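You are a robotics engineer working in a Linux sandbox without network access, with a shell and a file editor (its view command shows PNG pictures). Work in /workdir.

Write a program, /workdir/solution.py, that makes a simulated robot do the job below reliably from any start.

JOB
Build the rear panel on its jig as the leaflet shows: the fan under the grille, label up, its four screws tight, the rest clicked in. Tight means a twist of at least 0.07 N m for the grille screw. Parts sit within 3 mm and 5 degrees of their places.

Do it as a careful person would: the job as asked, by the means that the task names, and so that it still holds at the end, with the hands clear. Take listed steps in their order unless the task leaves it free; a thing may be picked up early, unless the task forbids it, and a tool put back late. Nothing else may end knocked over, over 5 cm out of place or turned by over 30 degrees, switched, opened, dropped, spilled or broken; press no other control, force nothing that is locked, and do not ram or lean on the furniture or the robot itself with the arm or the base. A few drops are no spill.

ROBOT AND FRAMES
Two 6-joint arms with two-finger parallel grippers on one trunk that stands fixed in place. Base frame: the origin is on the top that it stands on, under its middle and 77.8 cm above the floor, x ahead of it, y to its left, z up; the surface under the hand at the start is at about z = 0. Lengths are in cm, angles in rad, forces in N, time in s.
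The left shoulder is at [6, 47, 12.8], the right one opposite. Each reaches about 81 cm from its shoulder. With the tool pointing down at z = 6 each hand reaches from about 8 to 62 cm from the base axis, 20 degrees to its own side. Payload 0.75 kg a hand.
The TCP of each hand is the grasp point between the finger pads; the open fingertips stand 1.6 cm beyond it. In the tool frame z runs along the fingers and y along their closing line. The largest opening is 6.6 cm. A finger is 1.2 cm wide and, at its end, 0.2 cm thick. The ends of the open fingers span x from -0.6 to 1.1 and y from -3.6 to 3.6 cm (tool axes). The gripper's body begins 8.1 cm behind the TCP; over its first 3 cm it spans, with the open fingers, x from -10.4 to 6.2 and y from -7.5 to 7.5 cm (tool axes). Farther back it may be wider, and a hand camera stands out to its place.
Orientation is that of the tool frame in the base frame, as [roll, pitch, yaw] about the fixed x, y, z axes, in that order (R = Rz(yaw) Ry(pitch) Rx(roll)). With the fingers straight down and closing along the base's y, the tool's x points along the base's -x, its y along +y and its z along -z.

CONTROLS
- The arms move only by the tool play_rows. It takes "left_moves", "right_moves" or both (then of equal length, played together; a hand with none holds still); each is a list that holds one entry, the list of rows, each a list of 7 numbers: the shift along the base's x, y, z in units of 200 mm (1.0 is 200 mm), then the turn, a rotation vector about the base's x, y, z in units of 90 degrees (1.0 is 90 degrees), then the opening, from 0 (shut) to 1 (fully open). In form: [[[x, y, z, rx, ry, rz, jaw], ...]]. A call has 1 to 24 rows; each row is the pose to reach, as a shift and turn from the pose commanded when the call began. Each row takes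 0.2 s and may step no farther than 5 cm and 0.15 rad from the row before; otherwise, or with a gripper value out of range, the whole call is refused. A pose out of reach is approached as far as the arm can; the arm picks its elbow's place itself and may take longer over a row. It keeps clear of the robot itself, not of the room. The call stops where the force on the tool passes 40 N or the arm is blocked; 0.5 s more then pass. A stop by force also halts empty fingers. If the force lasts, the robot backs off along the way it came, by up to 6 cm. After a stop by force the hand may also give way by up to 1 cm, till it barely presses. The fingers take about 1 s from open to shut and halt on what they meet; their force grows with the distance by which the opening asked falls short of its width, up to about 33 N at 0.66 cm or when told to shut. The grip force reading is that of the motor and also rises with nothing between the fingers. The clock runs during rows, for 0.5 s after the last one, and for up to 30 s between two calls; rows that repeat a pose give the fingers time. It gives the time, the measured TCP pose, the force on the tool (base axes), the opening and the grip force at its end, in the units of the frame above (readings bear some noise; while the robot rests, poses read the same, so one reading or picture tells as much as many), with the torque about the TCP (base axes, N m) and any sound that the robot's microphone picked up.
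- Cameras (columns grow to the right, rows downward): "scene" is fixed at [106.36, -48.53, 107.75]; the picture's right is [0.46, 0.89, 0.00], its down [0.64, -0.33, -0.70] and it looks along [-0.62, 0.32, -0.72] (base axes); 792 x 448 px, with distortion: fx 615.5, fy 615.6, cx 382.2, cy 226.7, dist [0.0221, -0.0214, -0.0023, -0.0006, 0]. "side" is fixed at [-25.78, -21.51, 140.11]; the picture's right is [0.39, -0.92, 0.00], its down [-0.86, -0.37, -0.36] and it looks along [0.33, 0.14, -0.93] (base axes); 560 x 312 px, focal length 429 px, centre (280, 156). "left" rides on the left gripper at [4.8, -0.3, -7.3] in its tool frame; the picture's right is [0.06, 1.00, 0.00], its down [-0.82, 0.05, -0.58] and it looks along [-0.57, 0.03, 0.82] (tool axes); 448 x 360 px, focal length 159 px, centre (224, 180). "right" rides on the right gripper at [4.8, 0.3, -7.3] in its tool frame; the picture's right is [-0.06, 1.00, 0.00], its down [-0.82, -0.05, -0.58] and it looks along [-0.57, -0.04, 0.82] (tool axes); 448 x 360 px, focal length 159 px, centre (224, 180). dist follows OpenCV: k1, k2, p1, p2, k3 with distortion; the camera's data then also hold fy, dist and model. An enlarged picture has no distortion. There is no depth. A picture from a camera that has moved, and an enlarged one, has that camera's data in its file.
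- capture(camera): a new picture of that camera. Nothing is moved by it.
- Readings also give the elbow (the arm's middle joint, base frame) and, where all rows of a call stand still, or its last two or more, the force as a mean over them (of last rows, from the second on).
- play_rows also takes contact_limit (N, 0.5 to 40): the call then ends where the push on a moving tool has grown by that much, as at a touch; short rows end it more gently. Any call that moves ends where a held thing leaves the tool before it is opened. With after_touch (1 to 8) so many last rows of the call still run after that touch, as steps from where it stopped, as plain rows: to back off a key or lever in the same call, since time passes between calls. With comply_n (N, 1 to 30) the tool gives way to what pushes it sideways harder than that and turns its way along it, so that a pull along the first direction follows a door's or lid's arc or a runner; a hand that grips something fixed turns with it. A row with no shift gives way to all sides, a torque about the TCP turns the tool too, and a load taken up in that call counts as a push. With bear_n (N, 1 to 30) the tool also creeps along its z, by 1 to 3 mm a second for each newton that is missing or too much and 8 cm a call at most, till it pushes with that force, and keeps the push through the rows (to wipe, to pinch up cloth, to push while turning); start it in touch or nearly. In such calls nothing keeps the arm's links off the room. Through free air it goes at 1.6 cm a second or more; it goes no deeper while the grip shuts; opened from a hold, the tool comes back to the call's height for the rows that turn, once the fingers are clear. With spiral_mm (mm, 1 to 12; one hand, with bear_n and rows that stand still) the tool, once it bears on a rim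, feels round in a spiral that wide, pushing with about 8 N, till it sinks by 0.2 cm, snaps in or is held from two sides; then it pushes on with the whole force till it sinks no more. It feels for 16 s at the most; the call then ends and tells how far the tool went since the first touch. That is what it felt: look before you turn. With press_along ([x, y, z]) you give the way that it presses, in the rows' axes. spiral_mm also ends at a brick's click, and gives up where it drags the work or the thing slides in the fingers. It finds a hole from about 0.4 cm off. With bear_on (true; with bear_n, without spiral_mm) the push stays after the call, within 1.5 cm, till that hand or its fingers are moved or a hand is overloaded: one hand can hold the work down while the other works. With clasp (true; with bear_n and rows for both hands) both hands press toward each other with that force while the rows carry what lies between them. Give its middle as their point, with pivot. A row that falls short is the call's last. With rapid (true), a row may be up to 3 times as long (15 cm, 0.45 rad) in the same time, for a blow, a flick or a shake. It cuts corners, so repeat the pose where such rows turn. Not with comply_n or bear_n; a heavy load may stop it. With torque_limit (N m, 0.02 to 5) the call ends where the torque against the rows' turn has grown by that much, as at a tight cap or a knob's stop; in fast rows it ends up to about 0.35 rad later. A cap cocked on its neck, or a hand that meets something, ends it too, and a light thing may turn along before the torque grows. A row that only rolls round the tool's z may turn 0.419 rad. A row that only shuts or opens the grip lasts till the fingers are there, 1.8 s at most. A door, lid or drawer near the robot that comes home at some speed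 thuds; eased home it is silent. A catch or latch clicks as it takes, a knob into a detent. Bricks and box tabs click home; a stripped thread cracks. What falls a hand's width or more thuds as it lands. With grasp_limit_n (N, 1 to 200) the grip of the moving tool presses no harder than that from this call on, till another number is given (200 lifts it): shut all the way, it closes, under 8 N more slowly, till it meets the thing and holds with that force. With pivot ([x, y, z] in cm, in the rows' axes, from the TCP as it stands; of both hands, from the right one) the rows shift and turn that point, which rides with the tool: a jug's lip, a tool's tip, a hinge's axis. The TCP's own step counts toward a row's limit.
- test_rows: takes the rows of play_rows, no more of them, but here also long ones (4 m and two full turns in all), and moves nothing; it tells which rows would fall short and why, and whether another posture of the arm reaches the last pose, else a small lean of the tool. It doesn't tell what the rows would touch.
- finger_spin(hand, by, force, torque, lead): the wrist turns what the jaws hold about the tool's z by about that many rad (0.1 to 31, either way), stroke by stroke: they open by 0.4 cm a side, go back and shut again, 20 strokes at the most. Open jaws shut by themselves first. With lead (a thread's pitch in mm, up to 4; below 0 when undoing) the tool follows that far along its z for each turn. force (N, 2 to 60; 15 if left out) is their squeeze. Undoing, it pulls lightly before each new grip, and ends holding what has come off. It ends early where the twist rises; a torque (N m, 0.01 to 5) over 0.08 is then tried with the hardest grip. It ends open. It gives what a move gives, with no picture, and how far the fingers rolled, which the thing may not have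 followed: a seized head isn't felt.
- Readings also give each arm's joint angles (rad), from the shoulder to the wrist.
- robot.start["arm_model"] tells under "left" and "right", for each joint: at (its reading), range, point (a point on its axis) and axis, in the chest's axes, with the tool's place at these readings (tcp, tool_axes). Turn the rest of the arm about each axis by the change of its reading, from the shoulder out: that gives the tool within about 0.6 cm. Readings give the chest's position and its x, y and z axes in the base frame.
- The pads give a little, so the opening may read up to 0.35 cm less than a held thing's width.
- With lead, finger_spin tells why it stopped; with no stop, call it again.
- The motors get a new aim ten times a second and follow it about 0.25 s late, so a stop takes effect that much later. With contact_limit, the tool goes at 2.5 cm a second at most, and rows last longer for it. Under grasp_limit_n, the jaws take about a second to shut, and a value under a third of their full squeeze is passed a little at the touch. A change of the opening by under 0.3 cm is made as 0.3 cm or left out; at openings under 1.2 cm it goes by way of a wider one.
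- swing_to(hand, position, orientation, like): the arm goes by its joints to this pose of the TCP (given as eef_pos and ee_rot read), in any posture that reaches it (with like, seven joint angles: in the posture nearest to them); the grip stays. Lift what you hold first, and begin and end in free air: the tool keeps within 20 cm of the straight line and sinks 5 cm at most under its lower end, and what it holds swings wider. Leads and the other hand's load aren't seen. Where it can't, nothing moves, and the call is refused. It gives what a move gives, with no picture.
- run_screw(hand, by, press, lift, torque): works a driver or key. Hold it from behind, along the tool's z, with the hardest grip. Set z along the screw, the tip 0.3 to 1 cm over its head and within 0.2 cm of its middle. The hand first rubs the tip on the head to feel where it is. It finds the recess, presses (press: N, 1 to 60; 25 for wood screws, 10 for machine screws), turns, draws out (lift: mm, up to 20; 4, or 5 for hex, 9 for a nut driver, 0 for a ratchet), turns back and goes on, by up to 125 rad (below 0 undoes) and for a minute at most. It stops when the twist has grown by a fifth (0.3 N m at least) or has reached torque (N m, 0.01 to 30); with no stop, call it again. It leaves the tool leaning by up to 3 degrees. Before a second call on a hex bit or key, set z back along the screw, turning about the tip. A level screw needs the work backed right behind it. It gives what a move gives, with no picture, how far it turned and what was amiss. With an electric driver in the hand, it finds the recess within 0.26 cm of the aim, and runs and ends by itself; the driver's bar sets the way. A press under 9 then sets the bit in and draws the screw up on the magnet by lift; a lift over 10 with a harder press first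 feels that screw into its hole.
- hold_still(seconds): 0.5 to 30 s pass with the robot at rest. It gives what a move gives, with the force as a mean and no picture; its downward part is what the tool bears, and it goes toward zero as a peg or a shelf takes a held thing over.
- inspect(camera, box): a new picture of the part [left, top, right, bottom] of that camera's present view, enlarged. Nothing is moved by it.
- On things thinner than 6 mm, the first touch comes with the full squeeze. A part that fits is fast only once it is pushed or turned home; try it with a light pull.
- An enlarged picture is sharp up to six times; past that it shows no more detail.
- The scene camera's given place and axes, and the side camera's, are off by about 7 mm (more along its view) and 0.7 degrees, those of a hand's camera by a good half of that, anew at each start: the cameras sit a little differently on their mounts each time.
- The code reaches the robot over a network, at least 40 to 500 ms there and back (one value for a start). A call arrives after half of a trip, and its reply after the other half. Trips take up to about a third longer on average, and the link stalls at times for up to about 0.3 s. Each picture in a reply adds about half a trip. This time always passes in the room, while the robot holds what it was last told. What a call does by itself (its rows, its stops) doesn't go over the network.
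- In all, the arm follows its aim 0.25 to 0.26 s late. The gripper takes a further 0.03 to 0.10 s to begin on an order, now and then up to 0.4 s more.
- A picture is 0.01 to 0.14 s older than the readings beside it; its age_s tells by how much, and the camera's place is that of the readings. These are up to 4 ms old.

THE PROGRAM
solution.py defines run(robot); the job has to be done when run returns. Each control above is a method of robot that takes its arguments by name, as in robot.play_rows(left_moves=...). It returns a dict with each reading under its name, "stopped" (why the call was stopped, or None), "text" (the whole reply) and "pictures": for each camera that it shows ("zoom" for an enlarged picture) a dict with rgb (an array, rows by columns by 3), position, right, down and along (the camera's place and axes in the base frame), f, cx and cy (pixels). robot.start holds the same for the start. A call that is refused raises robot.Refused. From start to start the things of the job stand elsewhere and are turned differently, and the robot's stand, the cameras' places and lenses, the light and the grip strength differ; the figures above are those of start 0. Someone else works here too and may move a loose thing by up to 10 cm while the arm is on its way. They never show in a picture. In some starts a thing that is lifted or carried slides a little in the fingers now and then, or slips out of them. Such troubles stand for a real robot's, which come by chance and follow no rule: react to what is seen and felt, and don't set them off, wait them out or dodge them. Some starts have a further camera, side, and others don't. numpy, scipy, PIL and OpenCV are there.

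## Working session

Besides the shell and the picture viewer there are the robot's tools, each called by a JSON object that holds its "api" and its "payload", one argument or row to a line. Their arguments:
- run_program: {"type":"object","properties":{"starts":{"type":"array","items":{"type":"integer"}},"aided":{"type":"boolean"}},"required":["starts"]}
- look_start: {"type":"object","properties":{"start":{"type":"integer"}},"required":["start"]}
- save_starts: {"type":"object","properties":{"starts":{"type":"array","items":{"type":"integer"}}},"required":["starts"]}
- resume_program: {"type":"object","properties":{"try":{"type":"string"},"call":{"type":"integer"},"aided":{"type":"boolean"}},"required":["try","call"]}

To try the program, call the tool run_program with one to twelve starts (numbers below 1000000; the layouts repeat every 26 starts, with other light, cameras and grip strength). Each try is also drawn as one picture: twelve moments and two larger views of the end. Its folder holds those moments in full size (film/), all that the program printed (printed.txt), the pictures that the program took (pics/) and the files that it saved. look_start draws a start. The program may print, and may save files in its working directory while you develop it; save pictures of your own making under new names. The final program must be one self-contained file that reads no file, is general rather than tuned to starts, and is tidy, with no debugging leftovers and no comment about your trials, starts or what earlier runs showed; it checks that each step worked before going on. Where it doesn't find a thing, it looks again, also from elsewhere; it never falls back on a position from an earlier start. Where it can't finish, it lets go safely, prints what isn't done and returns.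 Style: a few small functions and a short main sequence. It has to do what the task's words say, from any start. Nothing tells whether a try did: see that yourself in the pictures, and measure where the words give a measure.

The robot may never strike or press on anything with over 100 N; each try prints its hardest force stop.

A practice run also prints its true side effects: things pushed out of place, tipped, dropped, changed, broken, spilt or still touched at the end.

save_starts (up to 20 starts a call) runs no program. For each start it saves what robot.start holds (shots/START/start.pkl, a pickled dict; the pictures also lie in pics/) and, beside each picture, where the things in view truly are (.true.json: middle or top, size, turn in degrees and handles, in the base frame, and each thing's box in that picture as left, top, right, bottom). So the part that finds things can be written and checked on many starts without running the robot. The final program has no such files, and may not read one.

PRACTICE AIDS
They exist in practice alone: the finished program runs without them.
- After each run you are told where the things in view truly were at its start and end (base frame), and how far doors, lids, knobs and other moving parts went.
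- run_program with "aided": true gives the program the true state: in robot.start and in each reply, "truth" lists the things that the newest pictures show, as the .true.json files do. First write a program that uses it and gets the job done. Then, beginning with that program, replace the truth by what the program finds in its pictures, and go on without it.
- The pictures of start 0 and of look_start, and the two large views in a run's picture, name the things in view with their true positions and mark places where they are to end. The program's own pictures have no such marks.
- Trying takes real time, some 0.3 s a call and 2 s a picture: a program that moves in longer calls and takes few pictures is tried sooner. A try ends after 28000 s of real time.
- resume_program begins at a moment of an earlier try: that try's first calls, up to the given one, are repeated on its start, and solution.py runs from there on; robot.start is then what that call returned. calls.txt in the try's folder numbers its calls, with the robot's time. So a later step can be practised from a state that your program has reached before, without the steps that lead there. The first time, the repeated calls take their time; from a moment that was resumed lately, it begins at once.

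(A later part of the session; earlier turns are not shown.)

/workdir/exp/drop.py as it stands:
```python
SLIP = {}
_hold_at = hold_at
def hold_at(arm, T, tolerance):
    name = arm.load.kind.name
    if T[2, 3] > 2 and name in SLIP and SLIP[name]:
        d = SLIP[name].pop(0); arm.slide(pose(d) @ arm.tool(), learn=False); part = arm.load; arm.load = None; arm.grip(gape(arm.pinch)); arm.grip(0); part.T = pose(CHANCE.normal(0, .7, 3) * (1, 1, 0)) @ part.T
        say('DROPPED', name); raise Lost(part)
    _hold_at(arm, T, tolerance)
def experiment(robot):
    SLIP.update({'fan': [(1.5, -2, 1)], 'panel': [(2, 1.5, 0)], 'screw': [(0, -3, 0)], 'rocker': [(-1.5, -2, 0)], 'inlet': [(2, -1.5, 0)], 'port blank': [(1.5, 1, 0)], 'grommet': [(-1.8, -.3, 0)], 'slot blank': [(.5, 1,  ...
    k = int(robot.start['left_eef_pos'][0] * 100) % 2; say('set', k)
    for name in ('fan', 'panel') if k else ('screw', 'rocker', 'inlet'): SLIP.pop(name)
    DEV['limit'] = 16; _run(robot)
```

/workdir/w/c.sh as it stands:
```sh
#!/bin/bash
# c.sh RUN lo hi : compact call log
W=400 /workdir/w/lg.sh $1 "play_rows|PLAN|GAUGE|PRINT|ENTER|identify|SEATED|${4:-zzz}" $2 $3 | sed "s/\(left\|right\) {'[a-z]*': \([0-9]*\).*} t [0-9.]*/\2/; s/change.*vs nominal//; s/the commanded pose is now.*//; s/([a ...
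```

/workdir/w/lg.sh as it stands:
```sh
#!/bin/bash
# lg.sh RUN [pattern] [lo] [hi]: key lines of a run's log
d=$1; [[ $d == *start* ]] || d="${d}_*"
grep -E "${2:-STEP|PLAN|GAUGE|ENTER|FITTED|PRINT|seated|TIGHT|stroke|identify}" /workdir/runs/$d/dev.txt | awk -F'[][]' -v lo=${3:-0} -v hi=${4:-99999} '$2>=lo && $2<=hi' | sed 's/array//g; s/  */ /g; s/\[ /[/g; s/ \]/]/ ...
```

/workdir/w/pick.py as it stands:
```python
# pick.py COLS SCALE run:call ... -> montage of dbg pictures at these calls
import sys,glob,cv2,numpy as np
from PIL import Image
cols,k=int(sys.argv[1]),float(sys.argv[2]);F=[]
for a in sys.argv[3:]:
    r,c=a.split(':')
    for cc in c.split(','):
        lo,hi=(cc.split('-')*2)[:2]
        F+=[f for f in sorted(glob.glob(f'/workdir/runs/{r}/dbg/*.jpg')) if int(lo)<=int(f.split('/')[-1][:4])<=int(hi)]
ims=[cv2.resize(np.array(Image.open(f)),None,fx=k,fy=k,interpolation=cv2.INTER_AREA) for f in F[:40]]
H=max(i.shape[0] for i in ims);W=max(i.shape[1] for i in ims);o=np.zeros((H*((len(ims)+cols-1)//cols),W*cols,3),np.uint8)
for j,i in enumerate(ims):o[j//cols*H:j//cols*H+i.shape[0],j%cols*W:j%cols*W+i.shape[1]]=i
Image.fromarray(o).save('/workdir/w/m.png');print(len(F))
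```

{"api": "run_program", "payload": {
  "starts": [27,28,30,31,33,34,36,38],
  "aided": true
}}

```text
start 27: the program ran to its end; ended at 1721 s after 668 calls; force stops 0; side effects: none; picture: runs/076_start27/film.png
truly, at the start (base frame, cm): exhaust fan middle [8.3, 15.4, 1.3], turned -27.0 degrees; rear panel middle [42.3, 10.1, 0.8], turned -86.0 degrees; grille screw middle [11.7, -6.6, 0.4], turned -133.0 degrees; grille screw middle [15.2, -9.6, 0.4], turned -131.0 degrees; grille screw middle [4.7, -21.3, 0.4], turned -16.0 degrees; grille screw middle [31.7, 5.1, 1.4], turned -175.0 degrees; power inlet middle [29.9, 48.1, 1.3], turned -120.0 degrees; snap-in rocker middle [6.3, 32.8, 0.8], turned 10.0 degrees; port blank middle [45.8, 38.3, 0.9], turned -70.0 degrees; grommet middle [12.2, -15.3, 0.7], turned 167.0 degrees; grommet middle [25.5, -29.4, 0.7], turned 157.0 degrees; slot blank middle [37.4, 34.0, 0.9], turned -176.0 degrees; slot blank middle [21.8, 52.3, 0.9], turned 44.0 degrees; slot blank middle [43.6, 56.5, 0.9], turned 78.0 degrees; slot blank middle [17.7, 31.5, 0.9], turned 57.0 degrees; electric cross screwdriver middle [34.4, -27.3, 15.9], turned -90.0 degrees
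truly, at the end (base frame, cm): exhaust fan middle [26.5, 15.0, 3.1], turned -100.0 degrees; rear panel middle [42.3, 10.1, 0.8], turned -86.0 degrees; grille screw middle [11.7, -6.6, 0.4], turned -133.0 degrees; grille screw middle [15.2, -9.6, 0.4], turned -131.0 degrees; grille screw middle [4.7, -21.3, 0.4], turned -16.0 degrees; power inlet middle [29.9, 48.1, 1.3], turned -120.0 degrees; snap-in rocker middle [6.3, 32.8, 0.8], turned 10.0 degrees; port blank middle [45.8, 38.3, 0.9], turned -70.0 degrees; grommet middle [12.2, -15.3, 0.7], turned 167.0 degrees; grommet middle [25.5, -29.4, 0.7], turned 157.0 degrees; slot blank middle [37.4, 34.0, 0.9], turned -176.0 degrees; slot blank middle [21.8, 52.3, 0.9], turned 44.0 degrees; slot blank middle [43.6, 56.5, 0.9], turned 78.0 degrees; slot blank middle [17.7, 31.5, 0.9], turned 57.0 degrees; exhaust fan rotor middle [26.5, 14.9, 3.0], turned to -48.5 degrees (shut 0.0, open 360.0); electric cross screwdriver middle [34.4, -27.3, 15.9], turned -90.0 degrees
truly, parts that move: exhaust fan rotor turns from 0 (shut) to 360 (open) degrees: 0 at the start, -48.5 to 3.7 on the way, -48.5 at the end; way bar (green end pushed in: it drives in; red: o slides from -5 (shut) to 5 (open) mm: 5 at the start, 5 to 5 on the way, 5 at the end; electric cross screwdriver shaft turns from 0 (shut) to 360 (open) degrees: 0 at the start, 0 to 0 on the way, 0 at the end
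[0] set 0
[186] DROPPED fan
[186] fit fan 1: the fan is not where it was
[228] clear the jig: the fan is not where it was
[242] clear the jig: the fan is not where it was
[250] clear the jig: the fan is not where it was
[290] clear the jig: the fan is not where it was
[300] clear the jig: the fan is not where it was
[336] clear the jig: the fan is not where it was
[351] clear the jig: the fan is not where it was
[553] clear the jig: the fan is not where it was
[565] clear the jig: the fan is not where it was
[595] clear the jig: the fan is not where it was
[631] clear the jig: the fan is not where it was
[642] clear the jig: the fan is not where it was
[648] clear the jig: the fan is not where it was
[655] clear the jig: the fan is not where it was
[662] clear the jig: the fan is not where it was
[668] clear the jig: the fan is not where it was
[668] enough
[668] real 1361 s, 668 calls

start 28: the program ran to its end; ended at 2524 s after 1268 calls; force stops 13, the hardest at 58 N; side effects: rp jig is still touched; picture: runs/076_start28/film.png
truly, at the start (base frame, cm): exhaust fan middle [10.2, -1.2, 1.3], turned -179.0 degrees; rear panel middle [41.4, -1.6, 0.8], turned -87.0 degrees; grille screw middle [28.4, -8.6, 1.4], turned 108.0 degrees; grille screw middle [0.2, -12.2, 0.4], turned 9.0 degrees; grille screw middle [16.2, -6.5, 0.4], turned 153.0 degrees; grille screw middle [26.9, -4.4, 1.4], turned -161.0 degrees; power inlet middle [10.0, 11.9, 1.3], turned 58.0 degrees; snap-in rocker middle [24.8, 33.8, 0.8], turned 32.0 degrees; port blank middle [53.3, 27.6, 0.9], turned 126.0 degrees; grommet middle [15.5, -12.5, 0.7], turned -99.0 degrees; grommet middle [13.9, -29.7, 0.7], turned 71.0 degrees; slot blank middle [31.3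, 27.4, 0.9], turned -28.0 degrees; slot blank middle [39.0, 25.4, 0.9], turned -149.0 degrees; slot blank middle [14.8, 18.6, 0.9], turned 4.0 degrees; slot blank middle [20.5, 26.6, 0.9], turned 14.0 degrees; cross screwdriver middle [34.5, -28.6, 10.1], turned -90.0 degrees
truly, at the end (base frame, cm): exhaust fan middle [27.0, 4.4, 3.2], turned -83.0 degrees; rear panel middle [27.4, -3.6, 5.2], turned -83.0 degrees; grille screw middle [24.6, 1.6, 3.6], turned -88.0 degrees; grille screw middle [28.8, 7.2, 5.0], turned 121.0 degrees; grille screw middle [24.0, 6.6, 3.6], turned 95.0 degrees; grille screw middle [29.4, 2.2, 5.0], turned 105.0 degrees; power inlet middle [10.0, 11.9, 1.3], turned 58.0 degrees; snap-in rocker middle [24.8, 33.8, 0.8], turned 32.0 degrees; port blank middle [53.3, 27.6, 0.9], turned 126.0 degrees; grommet middle [15.5, -12.5, 0.7], turned -99.0 degrees; grommet middle [13.9, -29.7, 0.7], turned 71.0 degrees; slot blank middle [31.3, 27.4, 0.9], turned -28.0 degrees; slot blank middle [39.0, 25.4, 0.9], turned -149.0 degrees; slot blank middle [14.8, 18.6, 0.9], turned 4.0 degrees; slot blank middle [20.5, 26.6, 0.9], turned 14.0 degrees; exhaust fan rotor middle [27.0, 4.5, 3.1], turned to 24.4 degrees (shut 0.0, open 360.0)
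truly, parts that move: exhaust fan rotor turns from 0 (shut) to 360 (open) degrees: 0 at the start, -9.4 to 24.4 on the way, 24.4 at the end; way bar (green end pushed in: it drives in; red: o slides from -5 (shut) to 5 (open) mm: 5 at the start, 5 to 5 on the way, 5 at the end
[0] set 1
[303] DROPPED screw
[303] fit screw 1: the screw is not where it was
[323] clear the jig: the screw is not where it was
[349] clear the jig: the screw is not where it was
[379] clear the jig: the screw is not where it was
[1008] tighten screw 4: the left hand does not get to its place
[1038] tighten screw 4: the fingers miss the screw
[1040] tighten screw 4: the screw is not where it was
[1055] clear the jig: the screw is not where it was
[1075] clear the jig: the screw is not where it was
[1107] clear the jig: the screw is not where it was
[1129] clear the jig: the screw is not where it was
[1145] clear the jig: the screw is not where it was
[1172] clear the jig: the screw is not where it was
[1201] clear the jig: the screw is not where it was
[1225] clear the jig: the screw is not where it was
[1260] clear the jig: the left arm cannot get there
[1268] clear the jig: the left arm cannot get there
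[1268] enough
[1268] real 1666 s, 1268 calls

start 30: the program ran to its end; ended at 2139 s after 873 calls; force stops 1, the hardest at 54 N; side effects: none; picture: runs/076_start30/film.png
truly, at the start (base frame, cm): exhaust fan middle [5.7, 30.4, 1.3], turned 145.0 degrees; rear panel middle [41.2, 3.8, 0.8], turned -86.0 degrees; grille screw middle [27.6, 5.2, 1.4], turned -136.0 degrees; grille screw middle [23.3, -2.0, 1.4], turned -174.0 degrees; grille screw middle [25.8, 1.2, 1.4], turned -179.0 degrees; grille screw middle [16.6, -37.9, 0.4], turned -152.0 degrees; power inlet middle [13.7, 19.8, 1.3], turned 90.0 degrees; snap-in rocker middle [39.5, 28.3, 0.8], turned 61.0 degrees; port blank middle [21.9, 33.5, 0.9], turned 6.0 degrees; grommet middle [14.2, -18.1, 0.7], turned -18.0 degrees; grommet middle [12.8, -28.6, 0.7], turned 8.0 degrees; slot blank middle [38.3, 43.0, 0.9], turned -77.0 degrees; slot blank middle [50.4, 27.8, 0.9], turned 177.0 degrees; slot blank middle [6.5, 10.7, 0.9], turned 15.0 degrees; slot blank middle [33.5, 26.1, 0.9], turned 151.0 degrees; cross screwdriver middle [34.5, -28.6, 10.1], turned -90.0 degrees
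truly, at the end (base frame, cm): exhaust fan middle [25.8, 6.0, 2.3], turned -90.0 degrees; rear panel middle [35.4, -0.1, 2.7], turned -94.0 degrees; grille screw middle [44.7, 25.6, 0.4], turned -78.0 degrees; grille screw middle [38.6, 23.6, 0.4], turned -78.0 degrees; grille screw middle [30.6, 19.9, 0.4], turned 137.0 degrees; grille screw middle [16.6, -37.9, 0.4], turned -152.0 degrees; power inlet middle [13.7, 19.8, 1.3], turned 90.0 degrees; snap-in rocker middle [39.5, 28.3, 0.8], turned 61.0 degrees; port blank middle [21.9, 33.5, 0.9], turned 6.0 degrees; grommet middle [14.2, -18.1, 0.7], turned -18.0 degrees; grommet middle [12.8, -28.6, 0.7], turned 8.0 degrees; slot blank middle [38.3, 43.0, 0.9], turned -77.0 degrees; slot blank middle [50.4, 27.8, 0.9], turned 177.0 degrees; slot blank middle [6.5, 10.7, 0.9], turned 15.0 degrees; slot blank middle [33.5, 26.1, 0.9], turned 151.0 degrees; exhaust fan rotor middle [25.8, 6.0, 2.2], turned to 5.8 degrees (shut 0.0, open 360.0)
truly, parts that move: exhaust fan rotor turns from 0 (shut) to 360 (open) degrees: 0 at the start, -1.1 to 5.9 on the way, 5.8 at the end; way bar (green end pushed in: it drives in; red: o slides from -5 (shut) to 5 (open) mm: 5 at the start, 5 to 5 on the way, 5 at the end
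[0] set 0
[235] DROPPED fan
[235] fit fan 1: the fan is not where it was
[245] clear the jig: the fan is not where it was
[280] clear the jig: the fan is not where it was
[342] clear the jig: the fan is not where it was
[502] clear the jig: the fan is not where it was
[544] clear the jig: the fan is not where it was
[584] clear the jig: the fan is not where it was
[803] DROPPED panel
[803] fit panel 1: the panel is not where it was
[810] fit panel 1: the panel is not where it was
[817] fit panel 1: the panel is not where it was
[826] fit panel 1: the panel is not where it was
[835] fit panel 1: the panel is not where it was
[841] fit panel 1: the panel is not where it was
[848] fit panel 1: the panel is not where it was
[855] fit panel 1: the panel is not where it was
[864] fit panel 1: the panel is not where it was
[873] fit panel 1: the panel is not where it was
[873] enough
[873] real 1509 s, 873 calls

start 31: the program ran to its end; ended at 3334 s after 1812 calls; force stops 1, the hardest at 43 N; side effects: rp cover3 is still touched; picture: runs/076_start31/film.png
truly, at the start (base frame, cm): exhaust fan middle [29.8, 38.7, 1.3], turned -150.0 degrees; rear panel middle [39.8, 2.8, 0.8], turned -93.0 degrees; grille screw middle [14.8, -22.4, 0.4], turned 128.0 degrees; grille screw middle [12.2, -4.1, 0.4], turned 27.0 degrees; grille screw middle [2.3, -18.2, 0.4], turned 84.0 degrees; grille screw middle [25.7, -18.8, 0.4], turned -121.0 degrees; power inlet middle [11.5, 19.2, 1.3], turned -43.0 degrees; snap-in rocker middle [37.5, 40.1, 0.8], turned 69.0 degrees; port blank middle [40.1, 27.3, 0.9], turned -101.0 degrees; grommet middle [26.9, -34.0, 0.7], turned -10.0 degrees; grommet middle [4.3, -13.1, 0.7], turned -69.0 degrees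; slot blank middle [22.2, 29.3, 0.9], turned -39.0 degrees; slot blank middle [32.6, 26.1, 0.9], turned -10.0 degrees; slot blank middle [10.1, 4.2, 0.9], turned 99.0 degrees; slot blank middle [47.1, 35.9, 0.9], turned -14.0 degrees; electric cross screwdriver middle [34.4, -32.3, 15.9], turned -90.0 degrees
truly, at the end (base frame, cm): exhaust fan middle [25.8, 11.0, 2.3], turned -90.0 degrees; rear panel middle [25.8, 3.0, 4.3], turned -90.0 degrees; grille screw middle [23.3, 13.5, 3.4], turned 131.0 degrees; grille screw middle [23.3, 8.5, 3.4], turned -138.0 degrees; grille screw middle [28.3, 8.5, 3.4], turned 118.0 degrees; power inlet middle [23.8, 17.0, 3.1], turned -90.0 degrees; snap-in rocker middle [27.9, 17.0, 3.4], turned -90.0 degrees; port blank middle [23.7, 0.8, 4.0], turned -90.0 degrees; grommet middle [28.2, -1.4, 3.7], turned -120.0 degrees; grommet middle [28.2, 3.0, 3.7], turned 109.0 degrees; slot blank middle [25.8, -7.9, 4.0], turned -90.0 degrees; slot blank middle [25.8, -5.9, 4.0], turned 90.0 degrees; slot blank middle [26.9, -9.8, 6.4], turned -75.0 degrees; slot blank middle [25.8, -10.0, 4.0], turned -90.0 degrees; cross screwdriver middle [34.5, -23.6, 10.1], turned -90.0 degrees; exhaust fan rotor middle [25.8, 11.0, 2.2], turned to -2.1 degrees (shut 0.0, open 360.0)
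truly, parts that move: exhaust fan rotor turns from 0 (shut) to 360 (open) degrees: 0 at the start, -2.3 to 0.1 on the way, -2.1 at the end; way bar (green end pushed in: it drives in; red: o slides from -5 (shut) to 5 (open) mm: 5 at the start, 5 to 5 on the way, 5 at the end
[0] set 1
[252] DROPPED screw
[252] fit screw 1: the screw is not where it was
[279] clear the jig: the screw is not where it was
[1012] DROPPED rocker
[1012] fit rocker 1: the rocker is not where it was
[1072] DROPPED inlet
[1072] fit inlet 1: the inlet is not where it was
[1134] DROPPED port blank
[1134] fit port blank 1: the port blank is not where it was
[1217] DROPPED grommet
[1217] fit grommet 1: the grommet is not where it was
[1323] DROPPED slot blank
[1323] fit slot blank 1: the slot blank is not where it was
[1342] clear the jig: the slot blank is not where it was
[1357] clear the jig: the slot blank is not where it was
[1373] clear the jig: the slot blank is not where it was
[1392] clear the jig: the slot blank is not where it was
[1413] clear the jig: the slot blank is not where it was
[1434] clear the jig: the slot blank is not where it was
[1467] clear the jig: the slot blank is not where it was
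[1737] fit slot blank 3: the slot blank cannot be put down as it is held
[1809] clear the jig: the right hand does not get to its place
[1812] clear the jig: the slot blank is not where it was
[1812] enough
[1812] real 2192 s, 1812 calls

start 33: the program ran to its end; ended at 2387 s after 925 calls; force stops 0; side effects: none; picture: runs/076_start33/film.png
truly, at the start (base frame, cm): exhaust fan middle [20.7, 55.1, 1.3], turned -133.0 degrees; rear panel middle [42.9, 9.8, 0.8], turned -88.0 degrees; grille screw middle [15.3, -14.0, 0.4], turned -124.0 degrees; grille screw middle [14.7, -3.8, 0.4], turned -139.0 degrees; grille screw middle [27.1, 15.3, 1.4], turned 121.0 degrees; grille screw middle [9.9, -17.3, 0.4], turned 66.0 degrees; power inlet middle [31.0, 47.0, 1.3], turned 43.0 degrees; snap-in rocker middle [22.8, 47.7, 0.8], turned 55.0 degrees; port blank middle [29.0, 35.9, 0.9], turned 40.0 degrees; grommet middle [44.8, -16.2, 0.7], turned -168.0 degrees; grommet middle [42.4, -11.0, 0.7], turned 121.0 degrees; slot blank middle [5.0, 21.8, 0.9], turned 78.0 degrees; slot blank middle [9.4, 13.1, 0.9], turned -109.0 degrees; slot blank middle [14.1, 34.8, 0.9], turned -112.0 degrees; slot blank middle [39.0, 40.1, 0.9], turned 169.0 degrees; electric cross screwdriver middle [34.4, -27.3, 15.9], turned -90.0 degrees
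truly, at the end (base frame, cm): exhaust fan middle [29.3, 14.6, 3.4], turned -78.0 degrees; rear panel middle [42.9, 9.8, 0.8], turned -88.0 degrees; grille screw middle [15.3, -14.0, 0.4], turned -124.0 degrees; grille screw middle [14.7, -3.8, 0.4], turned -139.0 degrees; grille screw middle [13.9, 17.8, 0.4], turned -43.0 degrees; grille screw middle [9.9, -17.3, 0.4], turned 66.0 degrees; power inlet middle [31.0, 47.0, 1.3], turned 43.0 degrees; snap-in rocker middle [22.8, 47.7, 0.8], turned 55.0 degrees; port blank middle [29.0, 35.9, 0.9], turned 40.0 degrees; grommet middle [44.8, -16.2, 0.7], turned -168.0 degrees; grommet middle [42.4, -11.0, 0.7], turned 121.0 degrees; slot blank middle [5.0, 21.8, 0.9], turned 78.0 degrees; slot blank middle [9.4, 13.1, 0.9], turned -109.0 degrees; slot blank middle [14.1, 34.8, 0.9], turned -112.0 degrees; slot blank middle [39.0, 40.1, 0.9], turned 169.0 degrees; electric cross screwdriver middle [34.4, -27.3, 15.9], turned -90.0 degrees
truly, parts that move: way bar (green end pushed in: it drives in; red: o slides from -5 (shut) to 5 (open) mm: 5 at the start, 5 to 5 on the way, 5 at the end; exhaust fan rotor turns from 0 (shut) to 360 (open) degrees: 0 at the start, -41.6 to 0 on the way, -41.6 at the end; electric cross screwdriver shaft turns from 0 (shut) to 360 (open) degrees: 0 at the start, 0 to 0 on the way, 0 at the end
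[0] set 0
[182] DROPPED fan
[182] fit fan 1: the fan is not where it was
[195] clear the jig: the fan is not where it was
[226] clear the jig: the fan is not where it was
[263] clear the jig: the fan is not where it was
[718] clear the jig: the fan is not where it was
[756] clear the jig: the fan is not where it was
[782] clear the jig: the fan is not where it was
[810] clear the jig: the fan is not where it was
[838] clear the jig: the fan is not where it was
[920] clear the jig: the fan is not where it was
[925] Not done: fit fan 1, fit panel 1, fit screw 1, fit screw 2, fit screw 3, fit screw 4, tighten screw 1, tighten screw 2, tighten screw 3, tighten screw 4, fit rocker 1, fit inlet 1, fit port blank 1, fit grommet 1, fit grommet 2, fit slot blank 1, fit slot blank 2, fit slot blank 3, fit slot blank 4
[925] real 1807 s, 925 calls

start 34: the program ran to its end; ended at 1995 s after 773 calls; force stops 0; side effects: none; picture: runs/076_start34/film.png
truly, at the start (base frame, cm): exhaust fan middle [22.5, 42.4, 1.3], turned -157.0 degrees; rear panel middle [41.2, -2.4, 0.8], turned -92.0 degrees; grille screw middle [26.9, -13.0, 1.4], turned -131.0 degrees; grille screw middle [26.2, -6.8, 1.4], turned 118.0 degrees; grille screw middle [28.8, -16.1, 1.4], turned 51.0 degrees; power inlet middle [24.0, 19.4, 1.3], turned -136.0 degrees; snap-in rocker middle [10.1, 0.2, 0.8], turned 54.0 degrees; port blank middle [35.7, 28.9, 0.9], turned -4.0 degrees; grommet middle [40.9, -25.3, 0.7], turned -29.0 degrees; grommet middle [14.5, -30.4, 0.7], turned 46.0 degrees; slot blank middle [5.5, 29.2, 0.9], turned 147.0 degrees; slot blank middle [39.5, 23.1, 0.9], turned 105.0 degrees; slot blank middle [37.2, 18.1, 0.9], turned -86.0 degrees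; slot blank middle [5.3, 17.6, 0.9], turned -29.0 degrees; cross screwdriver middle [34.5, -28.6, 10.1], turned -90.0 degrees; electric cross screwdriver middle [34.4, -37.3, 15.9], turned -90.0 degrees
truly, at the end (base frame, cm): exhaust fan middle [29.0, 4.5, 3.4], turned -75.0 degrees; rear panel middle [41.2, -2.4, 0.8], turned -92.0 degrees; grille screw middle [18.2, -13.3, 0.7], turned 163.0 degrees; power inlet middle [24.0, 19.4, 1.3], turned -136.0 degrees; snap-in rocker middle [10.1, 0.2, 0.8], turned 54.0 degrees; port blank middle [35.7, 28.9, 0.9], turned -4.0 degrees; grommet middle [40.9, -25.3, 0.7], turned -29.0 degrees; grommet middle [14.5, -30.4, 0.7], turned 46.0 degrees; slot blank middle [5.5, 29.2, 0.9], turned 147.0 degrees; slot blank middle [39.5, 23.1, 0.9], turned 105.0 degrees; slot blank middle [37.2, 18.1, 0.9], turned -86.0 degrees; slot blank middle [5.3, 17.6, 0.9], turned -29.0 degrees; exhaust fan rotor middle [29.0, 4.5, 3.3], turned to -1.8 degrees (shut 0.0, open 360.0); electric cross screwdriver middle [34.4, -37.3, 15.9], turned -90.0 degrees; way bar (green end pushed in: it drives in; red: o middle [33.9, -37.3, 10.8], slid to 0.5 (shut -0.5, open 0.5); cross screwdriver middle [34.5, -28.6, 10.1], turned -90.0 degrees
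truly, parts that move: exhaust fan rotor turns from 0 (shut) to 360 (open) degrees: 0 at the start, -3.7 to 0 on the way, -1.8 at the end; way bar (green end pushed in: it drives in; red: o slides from -5 (shut) to 5 (open) mm: 5 at the start, 5 to 5 on the way, 5 at the end; electric cross screwdriver shaft turns from 0 (shut) to 360 (open) degrees: 0 at the start, 0 to 0 on the way, 0 at the end
[0] set 0
[216] DROPPED fan
[216] fit fan 1: the fan is not where it was
[231] clear the jig: the fan is not where it was
[274] clear the jig: the fan is not where it was
[298] clear the jig: the fan is not where it was
[332] clear the jig: the fan is not where it was
[359] clear the jig: the fan is not where it was
[384] clear the jig: the fan is not where it was
[410] clear the jig: the fan is not where it was
[425] clear the jig: the fan is not where it was
[459] clear the jig: the fan is not where it was
[487] clear the jig: the fan is not where it was
[529] clear the jig: the fan is not where it was
[553] clear the jig: the fan is not where it was
[699] clear the jig: the fan is not where it was
[710] clear the jig: the fan is not where it was
[743] clear the jig: the fan is not where it was
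[773] clear the jig: the fan is not where it was
[773] enough
[773] real 1718 s, 773 calls

start 36: the program ran to its end; ended at 2831 s after 1526 calls; force stops 0; side effects: rp blank is still touched; picture: runs/076_start36/film.png
truly, at the start (base frame, cm): exhaust fan middle [9.2, 9.7, 1.3], turned -4.0 degrees; rear panel middle [43.2, 6.9, 0.8], turned -91.0 degrees; grille screw middle [33.7, -6.0, 0.4], turned 163.0 degrees; grille screw middle [24.7, -37.5, 0.4], turned -147.0 degrees; grille screw middle [22.3, -3.3, 1.4], turned -142.0 degrees; power inlet middle [23.6, 35.0, 1.3], turned 88.0 degrees; snap-in rocker middle [18.2, 22.6, 0.8], turned -137.0 degrees; port blank middle [30.7, 27.1, 0.9], turned -73.0 degrees; grommet middle [4.9, -8.6, 0.7], turned 150.0 degrees; grommet middle [15.7, -13.6, 0.7], turned 123.0 degrees; slot blank middle [44.9, 38.4, 0.9], turned -176.0 degrees; slot blank middle [12.9, -0.5, 0.9], turned 152.0 degrees; slot blank middle [22.2, 49.4, 0.9], turned 151.0 degrees; slot blank middle [3.1, 30.9, 0.9], turned 103.0 degrees; cross screwdriver middle [34.5, -28.6, 10.1], turned -90.0 degrees; electric cross screwdriver middle [34.4, -37.3, 15.9], turned -90.0 degrees
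truly, at the end (base frame, cm): exhaust fan middle [25.8, 6.0, 2.3], turned -90.0 degrees; rear panel middle [25.8, -2.0, 4.3], turned -90.0 degrees; grille screw middle [28.3, 3.5, 3.4], turned 8.0 degrees; grille screw middle [28.3, 8.5, 3.4], turned -163.0 degrees; grille screw middle [23.3, 8.5, 3.4], turned -46.0 degrees; grille screw middle [23.3, 3.5, 3.4], turned -179.0 degrees; power inlet middle [23.8, 12.0, 3.1], turned -90.0 degrees; snap-in rocker middle [27.9, 12.0, 3.4], turned 90.0 degrees; port blank middle [25.2, -2.8, 4.5], turned -90.0 degrees; grommet middle [4.9, -8.6, 0.7], turned 150.0 degrees; grommet middle [15.7, -13.6, 0.7], turned 123.0 degrees; slot blank middle [44.9, 38.4, 0.9], turned -176.0 degrees; slot blank middle [12.9, -0.5, 0.9], turned 152.0 degrees; slot blank middle [22.2, 49.4, 0.9], turned 151.0 degrees; slot blank middle [3.1, 30.9, 0.9], turned 103.0 degrees; exhaust fan rotor middle [25.8, 6.0, 2.2], turned to -0.7 degrees (shut 0.0, open 360.0)
truly, parts that move: exhaust fan rotor turns from 0 (shut) to 360 (open) degrees: 0 at the start, -0.8 to 0.9 on the way, -0.7 at the end; way bar (green end pushed in: it drives in; red: o slides from -5 (shut) to 5 (open) mm: 5 at the start, 5 to 5 on the way, 5 at the end; electric cross screwdriver shaft turns from 0 (shut) to 360 (open) degrees: 0 at the start, 0 to 0 on the way, 0 at the end
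[0] set 1
[248] DROPPED screw
[248] fit screw 1: the screw is not where it was
[272] clear the jig: the screw is not where it was
[296] clear the jig: the screw is not where it was
[328] clear the jig: the screw is not where it was
[474] fit screw 4: the screw is not where it was
[496] fit screw 4: the screw is not where it was
[508] fit screw 4: the screw cannot be reached
[522] fit screw 4: the screw is not where it was
[625] tighten screw 1: the fingers miss the screw
[626] tighten screw 1: no clear way for the right arm
[627] tighten screw 1: no clear way for the right arm
[629] tighten screw 1: no clear way for the right arm
[632] tighten screw 1: the screw is not where it was
[1302] fit rocker 1: the rocker is not where it was
[1340] DROPPED rocker
[1340] fit rocker 1: the rocker is not where it was
[1436] DROPPED inlet
[1436] fit inlet 1: the inlet is not where it was
[1526] DROPPED port blank
[1526] fit port blank 1: the port blank is not where it was
[1526] enough
[1526] real 1818 s, 1526 calls

start 38: the program ran to its end; ended at 1545 s after 672 calls; force stops 4, the hardest at 48 N; side effects: none; picture: runs/076_start38/film.png
truly, at the start (base frame, cm): exhaust fan middle [31.0, 36.0, 1.3], turned -161.0 degrees; rear panel middle [40.9, -2.9, 0.8], turned -83.0 degrees; grille screw middle [28.1, -7.6, 1.4], turned -169.0 degrees; grille screw middle [22.3, -4.8, 1.4], turned -5.0 degrees; grille screw middle [17.9, -14.6, 0.4], turned -125.0 degrees; power inlet middle [41.1, 18.5, 1.3], turned 26.0 degrees; snap-in rocker middle [61.8, 18.8, 0.8], turned 155.0 degrees; port blank middle [30.7, 24.4, 0.9], turned -94.0 degrees; grommet middle [26.3, -25.6, 0.7], turned -52.0 degrees; grommet middle [9.4, -5.7, 0.7], turned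 -77.0 degrees; slot blank middle [17.4, 27.3, 0.9], turned 157.0 degrees; slot blank middle [28.9, 45.6, 0.9], turned 146.0 degrees; slot blank middle [41.2, 34.1, 0.9], turned 7.0 degrees; slot blank middle [9.8, 10.2, 0.9], turned -145.0 degrees; exhaust fan rotor middle [31.0, 36.0, 1.2], turned to 0.0 degrees (shut 0.0, open 360.0); cross screwdriver middle [34.5, -28.6, 10.1], turned -90.0 degrees
truly, at the end (base frame, cm): exhaust fan middle [18.5, 9.9, 2.1], turned -95.0 degrees; rear panel middle [17.1, 2.0, 3.7], turned -94.0 degrees; grille screw middle [15.9, 12.6, 2.8], turned -4.0 degrees; grille screw middle [28.3, 3.4, 1.7], turned -155.0 degrees; power inlet middle [41.1, 18.5, 1.3], turned 26.0 degrees; snap-in rocker middle [61.8, 18.8, 0.8], turned 155.0 degrees; port blank middle [30.7, 24.4, 0.9], turned -94.0 degrees; grommet middle [26.3, -25.6, 0.7], turned -52.0 degrees; grommet middle [9.4, -5.7, 0.7], turned -77.0 degrees; slot blank middle [17.4, 27.3, 0.9], turned 157.0 degrees; slot blank middle [28.9, 45.6, 0.9], turned 146.0 degrees; slot blank middle [41.2, 34.1, 0.9], turned 7.0 degrees; slot blank middle [9.8, 10.2, 0.9], turned -145.0 degrees; exhaust fan rotor middle [18.6, 9.9, 2.0], turned to 3.4 degrees (shut 0.0, open 360.0); electric cross screwdriver middle [34.4, -37.3, 15.9], turned -90.0 degrees; way bar (green end pushed in: it drives in; red: o middle [33.9, -37.3, 10.8], slid to 0.5 (shut -0.5, open 0.5)
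truly, parts that move: exhaust fan rotor turns from 0 (shut) to 360 (open) degrees: 0 at the start, -0.2 to 11.5 on the way, 3.4 at the end; way bar (green end pushed in: it drives in; red: o slides from -5 (shut) to 5 (open) mm: 5 at the start, 5 to 5 on the way, 5 at the end; electric cross screwdriver shaft turns from 0 (shut) to 360 (open) degrees: 0 at the start, 0 to 0 on the way, 0 at the end
[0] set 1
[279] DROPPED screw
[279] fit screw 1: the screw is not where it was
[334] fit screw 2: the screw is not where it was
[365] clear the jig: the right arm cannot get there
[373] clear the jig: the right hand does not get to its place
[389] fit screw 2: the screw is not where it was
[431] fit screw 2: the screw is not where it was
[441] clear the jig: the screw is not where it was
[469] clear the jig: the screw is not where it was
[505] clear the jig: the screw is not where it was
[538] clear the jig: the screw is not where it was
[548] clear the jig: the screw is not where it was
[561] clear the jig: the screw is not where it was
[599] clear the jig: the screw is not where it was
[616] clear the jig: the screw is not where it was
[655] clear the jig: the right hand does not get to its place
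[658] clear the jig: the screw is not where it was
[672] clear the jig: the screw is not where it was
[672] enough
[672] real 1092 s, 672 calls
```

```bash
cd /workdir
W=140 w/lg.sh 076_start28 "STEP|STROKE|SEATED|PRINT" 840 1045 | tail -42;  w/c.sh 076_start28 975 1010
```

```text
[843] STROKE 3 0.05 turned 15.88 w 0.78 M 0.05 Fz -1.0
[849] STROKE 3 0.02 turned 21.17 w 0.78 M 0.02 Fz 0.6
[858] STROKE 3 0.06 turned 26.46 w 0.78 M 0.06 Fz 0.2
[864] STROKE 3 0.07 turned 31.75 w 0.78 M 0.07 Fz 1.6
[870] STROKE 3 0.04 turned 37.04 w 0.78 M 0.04 Fz 2.0
[876] STROKE 3 0.07 turned 42.33 w 0.75 M 0.07 Fz -0.5
[883] STROKE 3 0.04 turned 47.62 w 0.78 M 0.04 Fz 0.2
[890] STROKE 15 0.13 turned 48.91 w 0.78 M -0.04 Fz -2.9
[896] STROKE 3 0.11 turned 49.70 w 0.75 M 0.11 Fz 0.7
[905] STROKE 15 0.17 turned 50.98 w 0.78 M 0.01 Fz -2.1
[911] STROKE 3 0.12 turned 51.77 w 0.78 M 0.12 Fz 0.1
[921] STROKE 15 0.22 turned 53.05 w 0.78 M 0.01 Fz -2.5
[929] STROKE 3 0.12 turned 53.84 w 0.78 M 0.12 Fz -0.4
[931] SEATED screw [-0.06 -0.01 0.04 0.79 -1.52 0.05] ([28.3, 8.5, 3.4], 113.0, 0)
[931] STEP tighten screw 4
[933] SEATED screw [-0.03 -0.06 0.11 0.6 -0.3 0.03] ([23.3, 3.5, 3.8], -52.0, 0)
[943] STROKE 3 0.07 turned 5.28 w 0.78 M 0.07 Fz 0.8
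[949] STROKE 3 0.06 turned 10.57 w 0.78 M 0.06 Fz -0.1
[956] STROKE 3 0.08 turned 15.86 w 0.78 M 0.08 Fz 0.6
[963] STROKE 3 0.05 turned 21.15 w 0.78 M 0.05 Fz 0.1
[970] STROKE 3 0.11 turned 26.44 w 0.78 M 0.11 Fz -1.1
[976] STROKE 3 0.11 turned 31.72 w 0.78 M 0.11 Fz 0.5
[982] STROKE 3 0.02 turned 37.00 w 0.78 M 0.02 Fz -1.1
[990] STROKE 3 0.03 turned 42.29 w 0.54 M 0.03 Fz -4.0
[1000] STROKE 3 0.00 turned 47.39 w 0.0 M 0.0 Fz -1.0
[1008] PRINT tighten screw 4: the left hand does not get to its place
[1011] SEATED screw False ([25.4, 2.5, 4.8], -96.0, 5)
[1038] PRINT tighten screw 4: the fingers miss the screw
[1040] SEATED screw False ([25.1, 2.2, 3.4], -95.0, 26)
[1040] PRINT tighten screw 4: the screw is not where it was
[1040] STEP fit screw 4
[975] 20 [23.49,3.11,5.16] F [0.3,-2.9,0.5] w 0.78 32.6 
[976] 3 [23.52,3.08,5.18] F [-0.7,2.8,-2.0] w 1.67 0.1 
[977] 14 [23.51,3.04,5.18] F [1.2,-3.0,0.3] w 1.67 0.1 
[978] 3 [23.57,3.1,5.61] F [3.4,-10.2,-1.5] w 1.67 0.0 
[979] 3 [23.56,3.12,5.18] F [-1.5,6.0,0.2] w 1.67 0.0 
[980] 3 [23.49,3.12,5.15] F [1.8,-6.5,6.8] w 0.78 32.7 
[981] 20 [23.47,3.11,5.16] F [-1.8,1.4,-1.1] w 0.78 33.0 
[982] 3 [23.47,3.1,5.17] F [0.8,-0.6,-0.8] w 1.7 0.1 
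[983] 14 [23.46,3.01,5.2] F [0.4,-2.4,-0.4] w 1.7 0.0 
[984] 3 [23.58,2.98,5.58] F [3.3,-6.9,-2.8] w 1.7 0.1 
[985] 3 [23.45,3.09,5.63] F [-0.3,-0.4,-1.5] w 1.7 0.1 
[986] 3 [23.5,3.05,5.56] F [-0.2,0.9,2.0] w 1.7 0.1 
[987] 3 [23.49,3.1,5.17] F [-1.3,4.4,1.1] w 1.7 0.0 
[988] 3 [23.49,3.1,5.16] F [-0.7,1.8,-1.8] w 0.78 33.1 
[989] 20 [23.87,2.93,5.27] F [3.6,-6.1,-4.0] w 0.54 33.2 
[990] 3 [23.86,2.94,5.28] F [1.1,-4.0,-1.0] w 1.73 0.1 
[991] 14 [23.88,2.98,5.31] F [0.6,-4.2,0.2] w 1.73 0.0 
[992] 3 [23.46,3.2,5.69] F [2.3,-6.2,-1.8] w 1.73 0.0 
[993] 3 [23.61,3.0,5.69] F [1.2,-2.4,2.7] w 1.73 0.0 
[994] 3 [23.58,3.08,5.47] F [0.2,-1.7,3.4] w 1.73 0.0 
[995] 3 [23.49,3.18,5.44] F [-0.4,-1.1,-0.3] w 1.73 0.0 
[996] 3 [23.47,3.21,5.15] F [-2.5,6.3,3.1] w 1.73 0.1 
[997] 2 [23.49,3.21,5.15] F [-1.5,3.5,0.5] w 0.78 33.0 
[998] 20 [24.19,3.24,5.25] F [-0.1,0.7,0.6] w 0.0 23.9 stop 20 : the held thing left the tool; 
[1000] 3 [24.31,3.36,5.29] F [-0.2,1.6,-0.1] w 1.7 0.0 
[1001] 14 [22.45,3.9,5.36] F [-15.7,21.3,6.2] w 1.05 0.0 
[1002] 3 [22.48,3.9,5.35] F [-9.0,8.1,3.5] w 1.12 0.0 
[1003] 3 [22.48,3.9,5.35] F [-12.7,13.7,0.8] w 1.12 0.0 
[1004] 3 [22.48,3.89,5.36] F [-16.8,19.8,-0.4] w 1.16 0.1 
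[1005] 3 [22.48,3.89,5.37] F [-19.8,22.3,0.1] w 1.16 0.0 
[1006] 3 [22.48,3.89,5.38] F [-24.3,24.5,11.4] w 1.16 0.1 
[1007] 3 [22.47,3.88,5.39] F [2.4,-4.7,3.0] w 1.16 0.1 stop 3 : the force on the tool passed its limit at 46 N 
[1008] PRINT tighten screw 4: the left hand does not get to its place
[1009] 4 [23.51,3.91,8.05] F [-0.8,0.5,-8.9] w 1.19 0.1 
[1010] 3 [24.34,2.92,6.85] F [0.4,-1.7,-0.1] w 1.22 0.0 
```

```bash
cd /workdir; W=170 w/lg.sh 076_start38 "STEP|PLAN|RUMMAGE|ENTER|FITTED|SEATED|PRINT" 275 375; echo; W=170 w/lg.sh 076_start36 "STROKE|PRINT|STEP|SEATED" 590 640; echo;  grep -h RUMMAGE runs/076_start{31,36}/dev.txt | cut -c1-150
```

```text
[279] PRINT fit screw 1: the screw is not where it was
[288] RUMMAGE screw True [('0.93', [22.7, 4.9, 4.1]), ('0.79', [25.8, 7.4, 4.1]), ('0.76', [24.3, 5.9, 4.1])] hits 4 8 s
[288] STEP clear the jig
[288] PLAN screw left from [22.7 4.9 4.1] to [39.7 7.4 0.2] z 0.26 final False lean 15 15 w 0.85 4.6 s
[303] STEP fit screw 1
[303] PLAN screw left from [39.9 8. 0.5] to [23.5 8.4 3.2] z 1.00 final True lean 45 30 w 0.85 2.0 s
[326] ENTER stand_in True [-0.08 0.08 0.08 0.26 -0.01 0.02] [0.1, 1.2, 2.3] False
[329] SEATED screw [-0.05 0.02 -0.1 -0.74 -0.2 0.01] ([23.3, 8.5, 3.8], 5.0, 0)
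[329] FITTED screw [23.53 8.36 3.85] ([23.3, 8.5, 3.8], 5.0, 0)
[329] STEP fit screw 2
[329] PLAN screw right from [18. -14.7 0.4] to [12.6 -11.7 0.2] z 0.26 final False lean 17 4 w 1.4 9.9 s
[334] PRINT fit screw 2: the screw is not where it was
[349] RUMMAGE screw True [('0.60', [20.5, -16.7, 4.1]), ('0.55', [20.5, -14.7, 4.0]), ('0.52', [18.5, -14.9, 4.0])] hits 3 7 s
[349] STEP clear the jig
[349] PLAN screw right from [20.5 -16.7 4.1] to [12.6 -11.7 0.2] z 0.26 final False lean 1 2 w 1.4 7.0 s
[365] PRINT clear the jig: the right arm cannot get there
[373] PRINT clear the jig: the right hand does not get to its place
[373] STEP fit screw 2

[591] SEATED screw [0.02 -0.02 0.05 -0.17 -0.07 0.] ([23.3, 3.5, 3.8], -87.0, 0)
[591] STEP tighten screw 1
[594] SEATED screw [0.06 0.03 0.12 -0.17 -1.95 -0.01] ([23.3, 8.5, 3.8], -174.0, 0)
[615] STROKE 3 0.05 turned 5.29 w 0.79 M 0.05 Fz 5.4
[625] PRINT tighten screw 1: the fingers miss the screw
[626] PRINT tighten screw 1: no clear way for the right arm
[627] PRINT tighten screw 1: no clear way for the right arm
[629] PRINT tighten screw 1: no clear way for the right arm
[632] SEATED screw False ([22.8, 8.0, 4.0], 126.0, 71)
[632] PRINT tighten screw 1: the screw is not where it was
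[632] STEP fit screw 1
[639] STEP clear the jig

[261] RUMMAGE screw True [('0.91', [23.0, 10.4, 4.4]), ('0.82', [25.6, 11.1, 4.4]), ('0.80', [24.3, 9.7, 4.1])] hits 13 7 s
[1026] RUMMAGE rocker True [('0.88', [26.3, 15.1, 4.9]), ('0.67', [26.1, 11.9, 4.5]), ('0.57', [25.3, 12.5, 4.4])] hits 4 10 s
[1087] RUMMAGE inlet True [('0.94', [25.4, 15.6, 4.9]), ('0.63', [25.4, 12.1, 4.9]), ('0.59', [26.3, 12.5, 4.9])] hits 41 9 s
[1142] RUMMAGE port blank True [('0.94', [25.2, 2.2, 4.5]), ('0.78', [25.2, 1.3, 4.5]), ('0.77', [25.2, 3.4, 4.5])] hits 36 13 s
[1232] RUMMAGE grommet True [('0.83', [26.4, 2.8, 4.4]), ('0.31', [29.0, 8.8, 4.4]), ('0.24', [30.9, 1.5, 4.4])] hits 50 9 s
[1340] RUMMAGE slot blank True [('0.67', [26.2, -5.9, 4.6]), ('0.59', [27.0, -5.8, 4.6]), ('0.53', [24.7, -6.0, 4.6])] hits 24 12 s
[1355] RUMMAGE slot blank True [('0.62', [26.2, -5.9, 4.5]), ('0.61', [26.2, -7.4, 4.5]), ('0.58', [27.0, -7.4, 4.5])] hits 57 11 s
[1371] RUMMAGE slot blank True [('0.67', [26.2, -5.9, 4.5]), ('0.63', [26.2, -7.4, 4.5]), ('0.58', [25.1, -7.4, 4.5])] hits 52 12 s
[1387] RUMMAGE slot blank True [('0.66', [26.3, -5.9, 4.5]), ('0.63', [26.2, -7.4, 4.5]), ('0.60', [25.1, -7.4, 4.5])] hits 60 11 s
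[1408] RUMMAGE slot blank True [('0.63', [26.2, -7.4, 4.5]), ('0.62', [26.2, -5.9, 4.5]), ('0.59', [25.1, -7.4, 4.5])] hits 57 11 s
[1429] RUMMAGE slot blank True [('0.62', [26.2, -6.4, 4.5]), ('0.58', [24.3, -7.5, 4.6]), ('0.57', [27.0, -7.5, 4.5])] hits 59 10 s
[1450] RUMMAGE slot blank True [('0.62', [26.2, -7.4, 4.5]), ('0.61', [26.2, -5.9, 4.5]), ('0.59', [27.0, -7.4, 4.5])] hits 68 10 s
[1482] RUMMAGE slot blank False [('0.54', [26.3, -7.5, 4.5]), ('0.52', [26.1, -6.2, 4.5]), ('0.51', [26.2, -9.2, 4.5])] hits 103 10 s
[1530] RUMMAGE slot blank False [('0.52', [26.2, -8.5, 4.5]), ('0.52', [26.1, -10.3, 4.5]), ('0.52', [26.5, -6.6, 4.7])] hits 143 11 s
[1595] RUMMAGE slot blank False [('0.55', [26.2, -6.2, 4.5]), ('0.53', [26.1, -9.5, 4.5]), ('0.52', [25.9, -8.1, 4.6])] hits 80 12 s
[1664] RUMMAGE slot blank False [('0.56', [25.5, -6.6, 4.6]), ('0.55', [26.6, -6.6, 4.6]), ('0.55', [25.5, -5.7, 4.5])] hits 128 12 s
[1793] RUMMAGE slot blank True [('0.82', [25.8, -9.8, 4.5]), ('0.75', [26.7, -7.9, 4.5]), ('0.75', [26.2, -11.5, 4.5])] hits 32 11 s
[260] RUMMAGE screw True [('0.81', [25.4, 7.6, 4.1]), ('0.81', [23.1, 6.3, 4.4]), ('0.77', [24.5, 5.2, 4.1])] hits 11 7 s
[286] RUMMAGE screw True [('0.74', [25.5, 7.3, 4.1]), ('0.74', [23.0, 6.3, 4.4]), ('0.72', [26.5, 6.9, 4.1])] hits 54 8 s
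[312] RUMMAGE screw True [('0.79', [23.0, 6.4, 4.4]), ('0.74', [24.0, 6.7, 4.0]), ('0.74', [26.4, 6.7, 4.1])] hits 15 7 s
[639] RUMMAGE screw True [('0.84', [22.7, 8.6, 4.1]), ('0.75', [24.9, 8.3, 4.1]), ('0.74', [25.8, 6.3, 4.4])] hits 2 6 s
[1355] RUMMAGE rocker True [('0.87', [26.2, 10.9, 4.8]), ('0.67', [26.4, 7.5, 4.5]), ('0.60', [25.9, 6.9, 4.5])] hits 2 10 s
[1448] RUMMAGE inlet True [('0.89', [25.7, 11.1, 4.8]), ('0.63', [25.6, 7.5, 4.9]), ('0.50', [25.6, 8.6, 5.0])] hits 50 9 s
```

```bash
cd /workdir; w/c.sh 076_start36 591 630 | cut -c1-110; W=170 w/lg.sh 076_start36 "ENTER|FITTED|SEATED|PECK" 330 400; python w/pick.py 4 0.75 076_start36:594-632 076_start27:186-232 076_start30:803-811
```

```text
[591] SEATED screw [0.02 -0.02 0.05 -0.17 -0.07 0.] ([23.3,3.5,3.8],-87.0,0)
[592] 24 [20.54,3.96,12.06] F [-3.1,-12.5,-2.0] w 1.68 0.0 
[593] 5 [23.58,8.16,6.55] F [-3.4,-13.2,-0.5] w 1.68 0.1 
[594] SEATED screw [0.06 0.03 0.12 -0.17 -1.95 -0.01] ([23.3,8.5,3.8],-174.0,0)
[595] 3 [23.69,8.09,5.19] F [5.4,19.3,0.1] w 1.68 0.0 
[596] 3 [23.84,8.15,5.42] F [3.4,10.5,-1.7] w 1.68 0.0 
[597] 3 [23.68,8.08,5.36] F [-1.5,-4.5,-2.8] w 1.68 0.0 
[598] 3 [23.72,8.05,5.55] F [0.7,0.7,-2.1] w 1.68 0.1 
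[599] 3 [23.77,8.06,5.86] F [-3.6,-7.6,-3.2] w 1.68 0.0 
[600] 3 [23.79,8.04,5.22] F [5.2,15.1,0.8] w 1.68 0.1 
[601] 3 [23.62,8.16,6.06] F [3.7,11.5,-1.8] w 1.68 0.1 
[602] 3 [23.78,8.02,5.48] F [1.2,2.3,-2.0] w 1.68 0.1 
[603] 3 [23.84,8.06,6.01] F [-2.7,-9.6,-3.5] w 1.68 0.0 
[604] 3 [23.84,8.06,5.78] F [4.0,12.8,1.6] w 1.68 0.1 
[605] 1 [23.84,8.07,5.79] F [0.9,2.4,-1.2] w 1.68 0.1 
[606] 3 [23.69,8.06,5.52] F [6.4,20.2,0.7] w 1.68 0.0 
[607] 3 [23.86,8.05,5.34] F [4.8,13.7,1.6] w 1.68 0.1 
[608] 3 [23.7,7.99,4.98] F [5.1,17.1,1.1] w 1.68 0.2 
[609] 3 [23.71,7.92,5.01] F [-1.7,-6.1,-4.6] w 1.68 0.1 
[610] 3 [23.74,8.07,5.45] F [-2.5,-9.5,-3.5] w 1.68 0.0 
[611] 3 [23.75,8.13,5.29] F [-0.2,-3.4,1.9] w 1.68 0.1 
[612] 3 [23.67,8.15,5.12] F [-0.1,-1.7,2.2] w 1.68 0.1 
[613] 4 [23.71,8.1,4.99] F [5.0,16.8,6.9] w 0.79 32.9 
[614] 20 [23.63,8.19,5.41] F [2.5,7.0,5.4] w 0.79 32.9 
[615] 3 [23.57,8.06,4.97] F [2.6,9.4,-0.3] w 1.69 0.1 
[616] 14 [23.65,8.12,5.44] F [-2.1,-9.1,-2.5] w 1.69 0.0 
[617] 3 [23.7,7.98,4.97] F [-2.7,-8.4,-0.6] w 1.69 0.0 
[618] 3 [23.71,8.02,5.04] F [4.9,15.7,1.5] w 1.69 0.0 
[619] 3 [23.72,8.11,5.64] F [2.7,10.1,-2.3] w 1.69 0.1 
[620] 3 [23.69,8.08,5.46] F [-4.8,-19.0,-2.2] w 1.69 0.1 
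[621] 3 [23.67,8.05,5.08] F [-3.7,-13.6,-0.2] w 1.69 0.0 
[622] 3 [23.66,8.06,5.07] F [-3.0,-13.0,-0.3] w 1.69 0.1 
[623] 3 [23.69,8.03,4.95] F [5.0,16.7,5.3] w 0.26 33.5 
[624] 3 [23.73,8.02,4.99] F [1.9,2.6,-0.9] w 1.66 0.1 
[625] 4 [23.6,7.91,8.19] F [-4.3,-11.9,-0.7] w 1.66 0.0 
[625] PRINT tighten screw 1: the fingers miss the screw
[626] 4 [23.32,7.17,11.42] F [3.2,14.0,-0.1] w 1.66 0.1 
[626] PRINT tighten screw 1: no clear way for the right arm
[627] 4 [22.99,6.38,14.65] F [-0.4,-1.5,-3.6] w 1.66 0.0 
[627] PRINT tighten screw 1: no clear way for the right arm
[628] 4 [22.73,5.36,17.61] F [-0.7,-1.4,-2.7] w 1.66 0.0 right hand out of reach,approached as far as the arm 
[629] PRINT tighten screw 1: no clear way for the right arm
[630] 4 [22.26,4.23,19.91] F [2.0,8.4,0.2] w 1.66 0.2 
[355] PECK
[356] ENTER stand_in True [-0.05 0.1 0.08 0.76 0.28 0.12] [-0.5, 1.4, 2.8] False
[359] SEATED screw [-0.02 0.02 -0.03 -0.85 -0.34 0.] ([23.3, 8.5, 3.8], -174.0, 0)
[359] FITTED screw [23.22 8.99 3.85] ([23.3, 8.5, 3.8], -174.0, 0)
10
```

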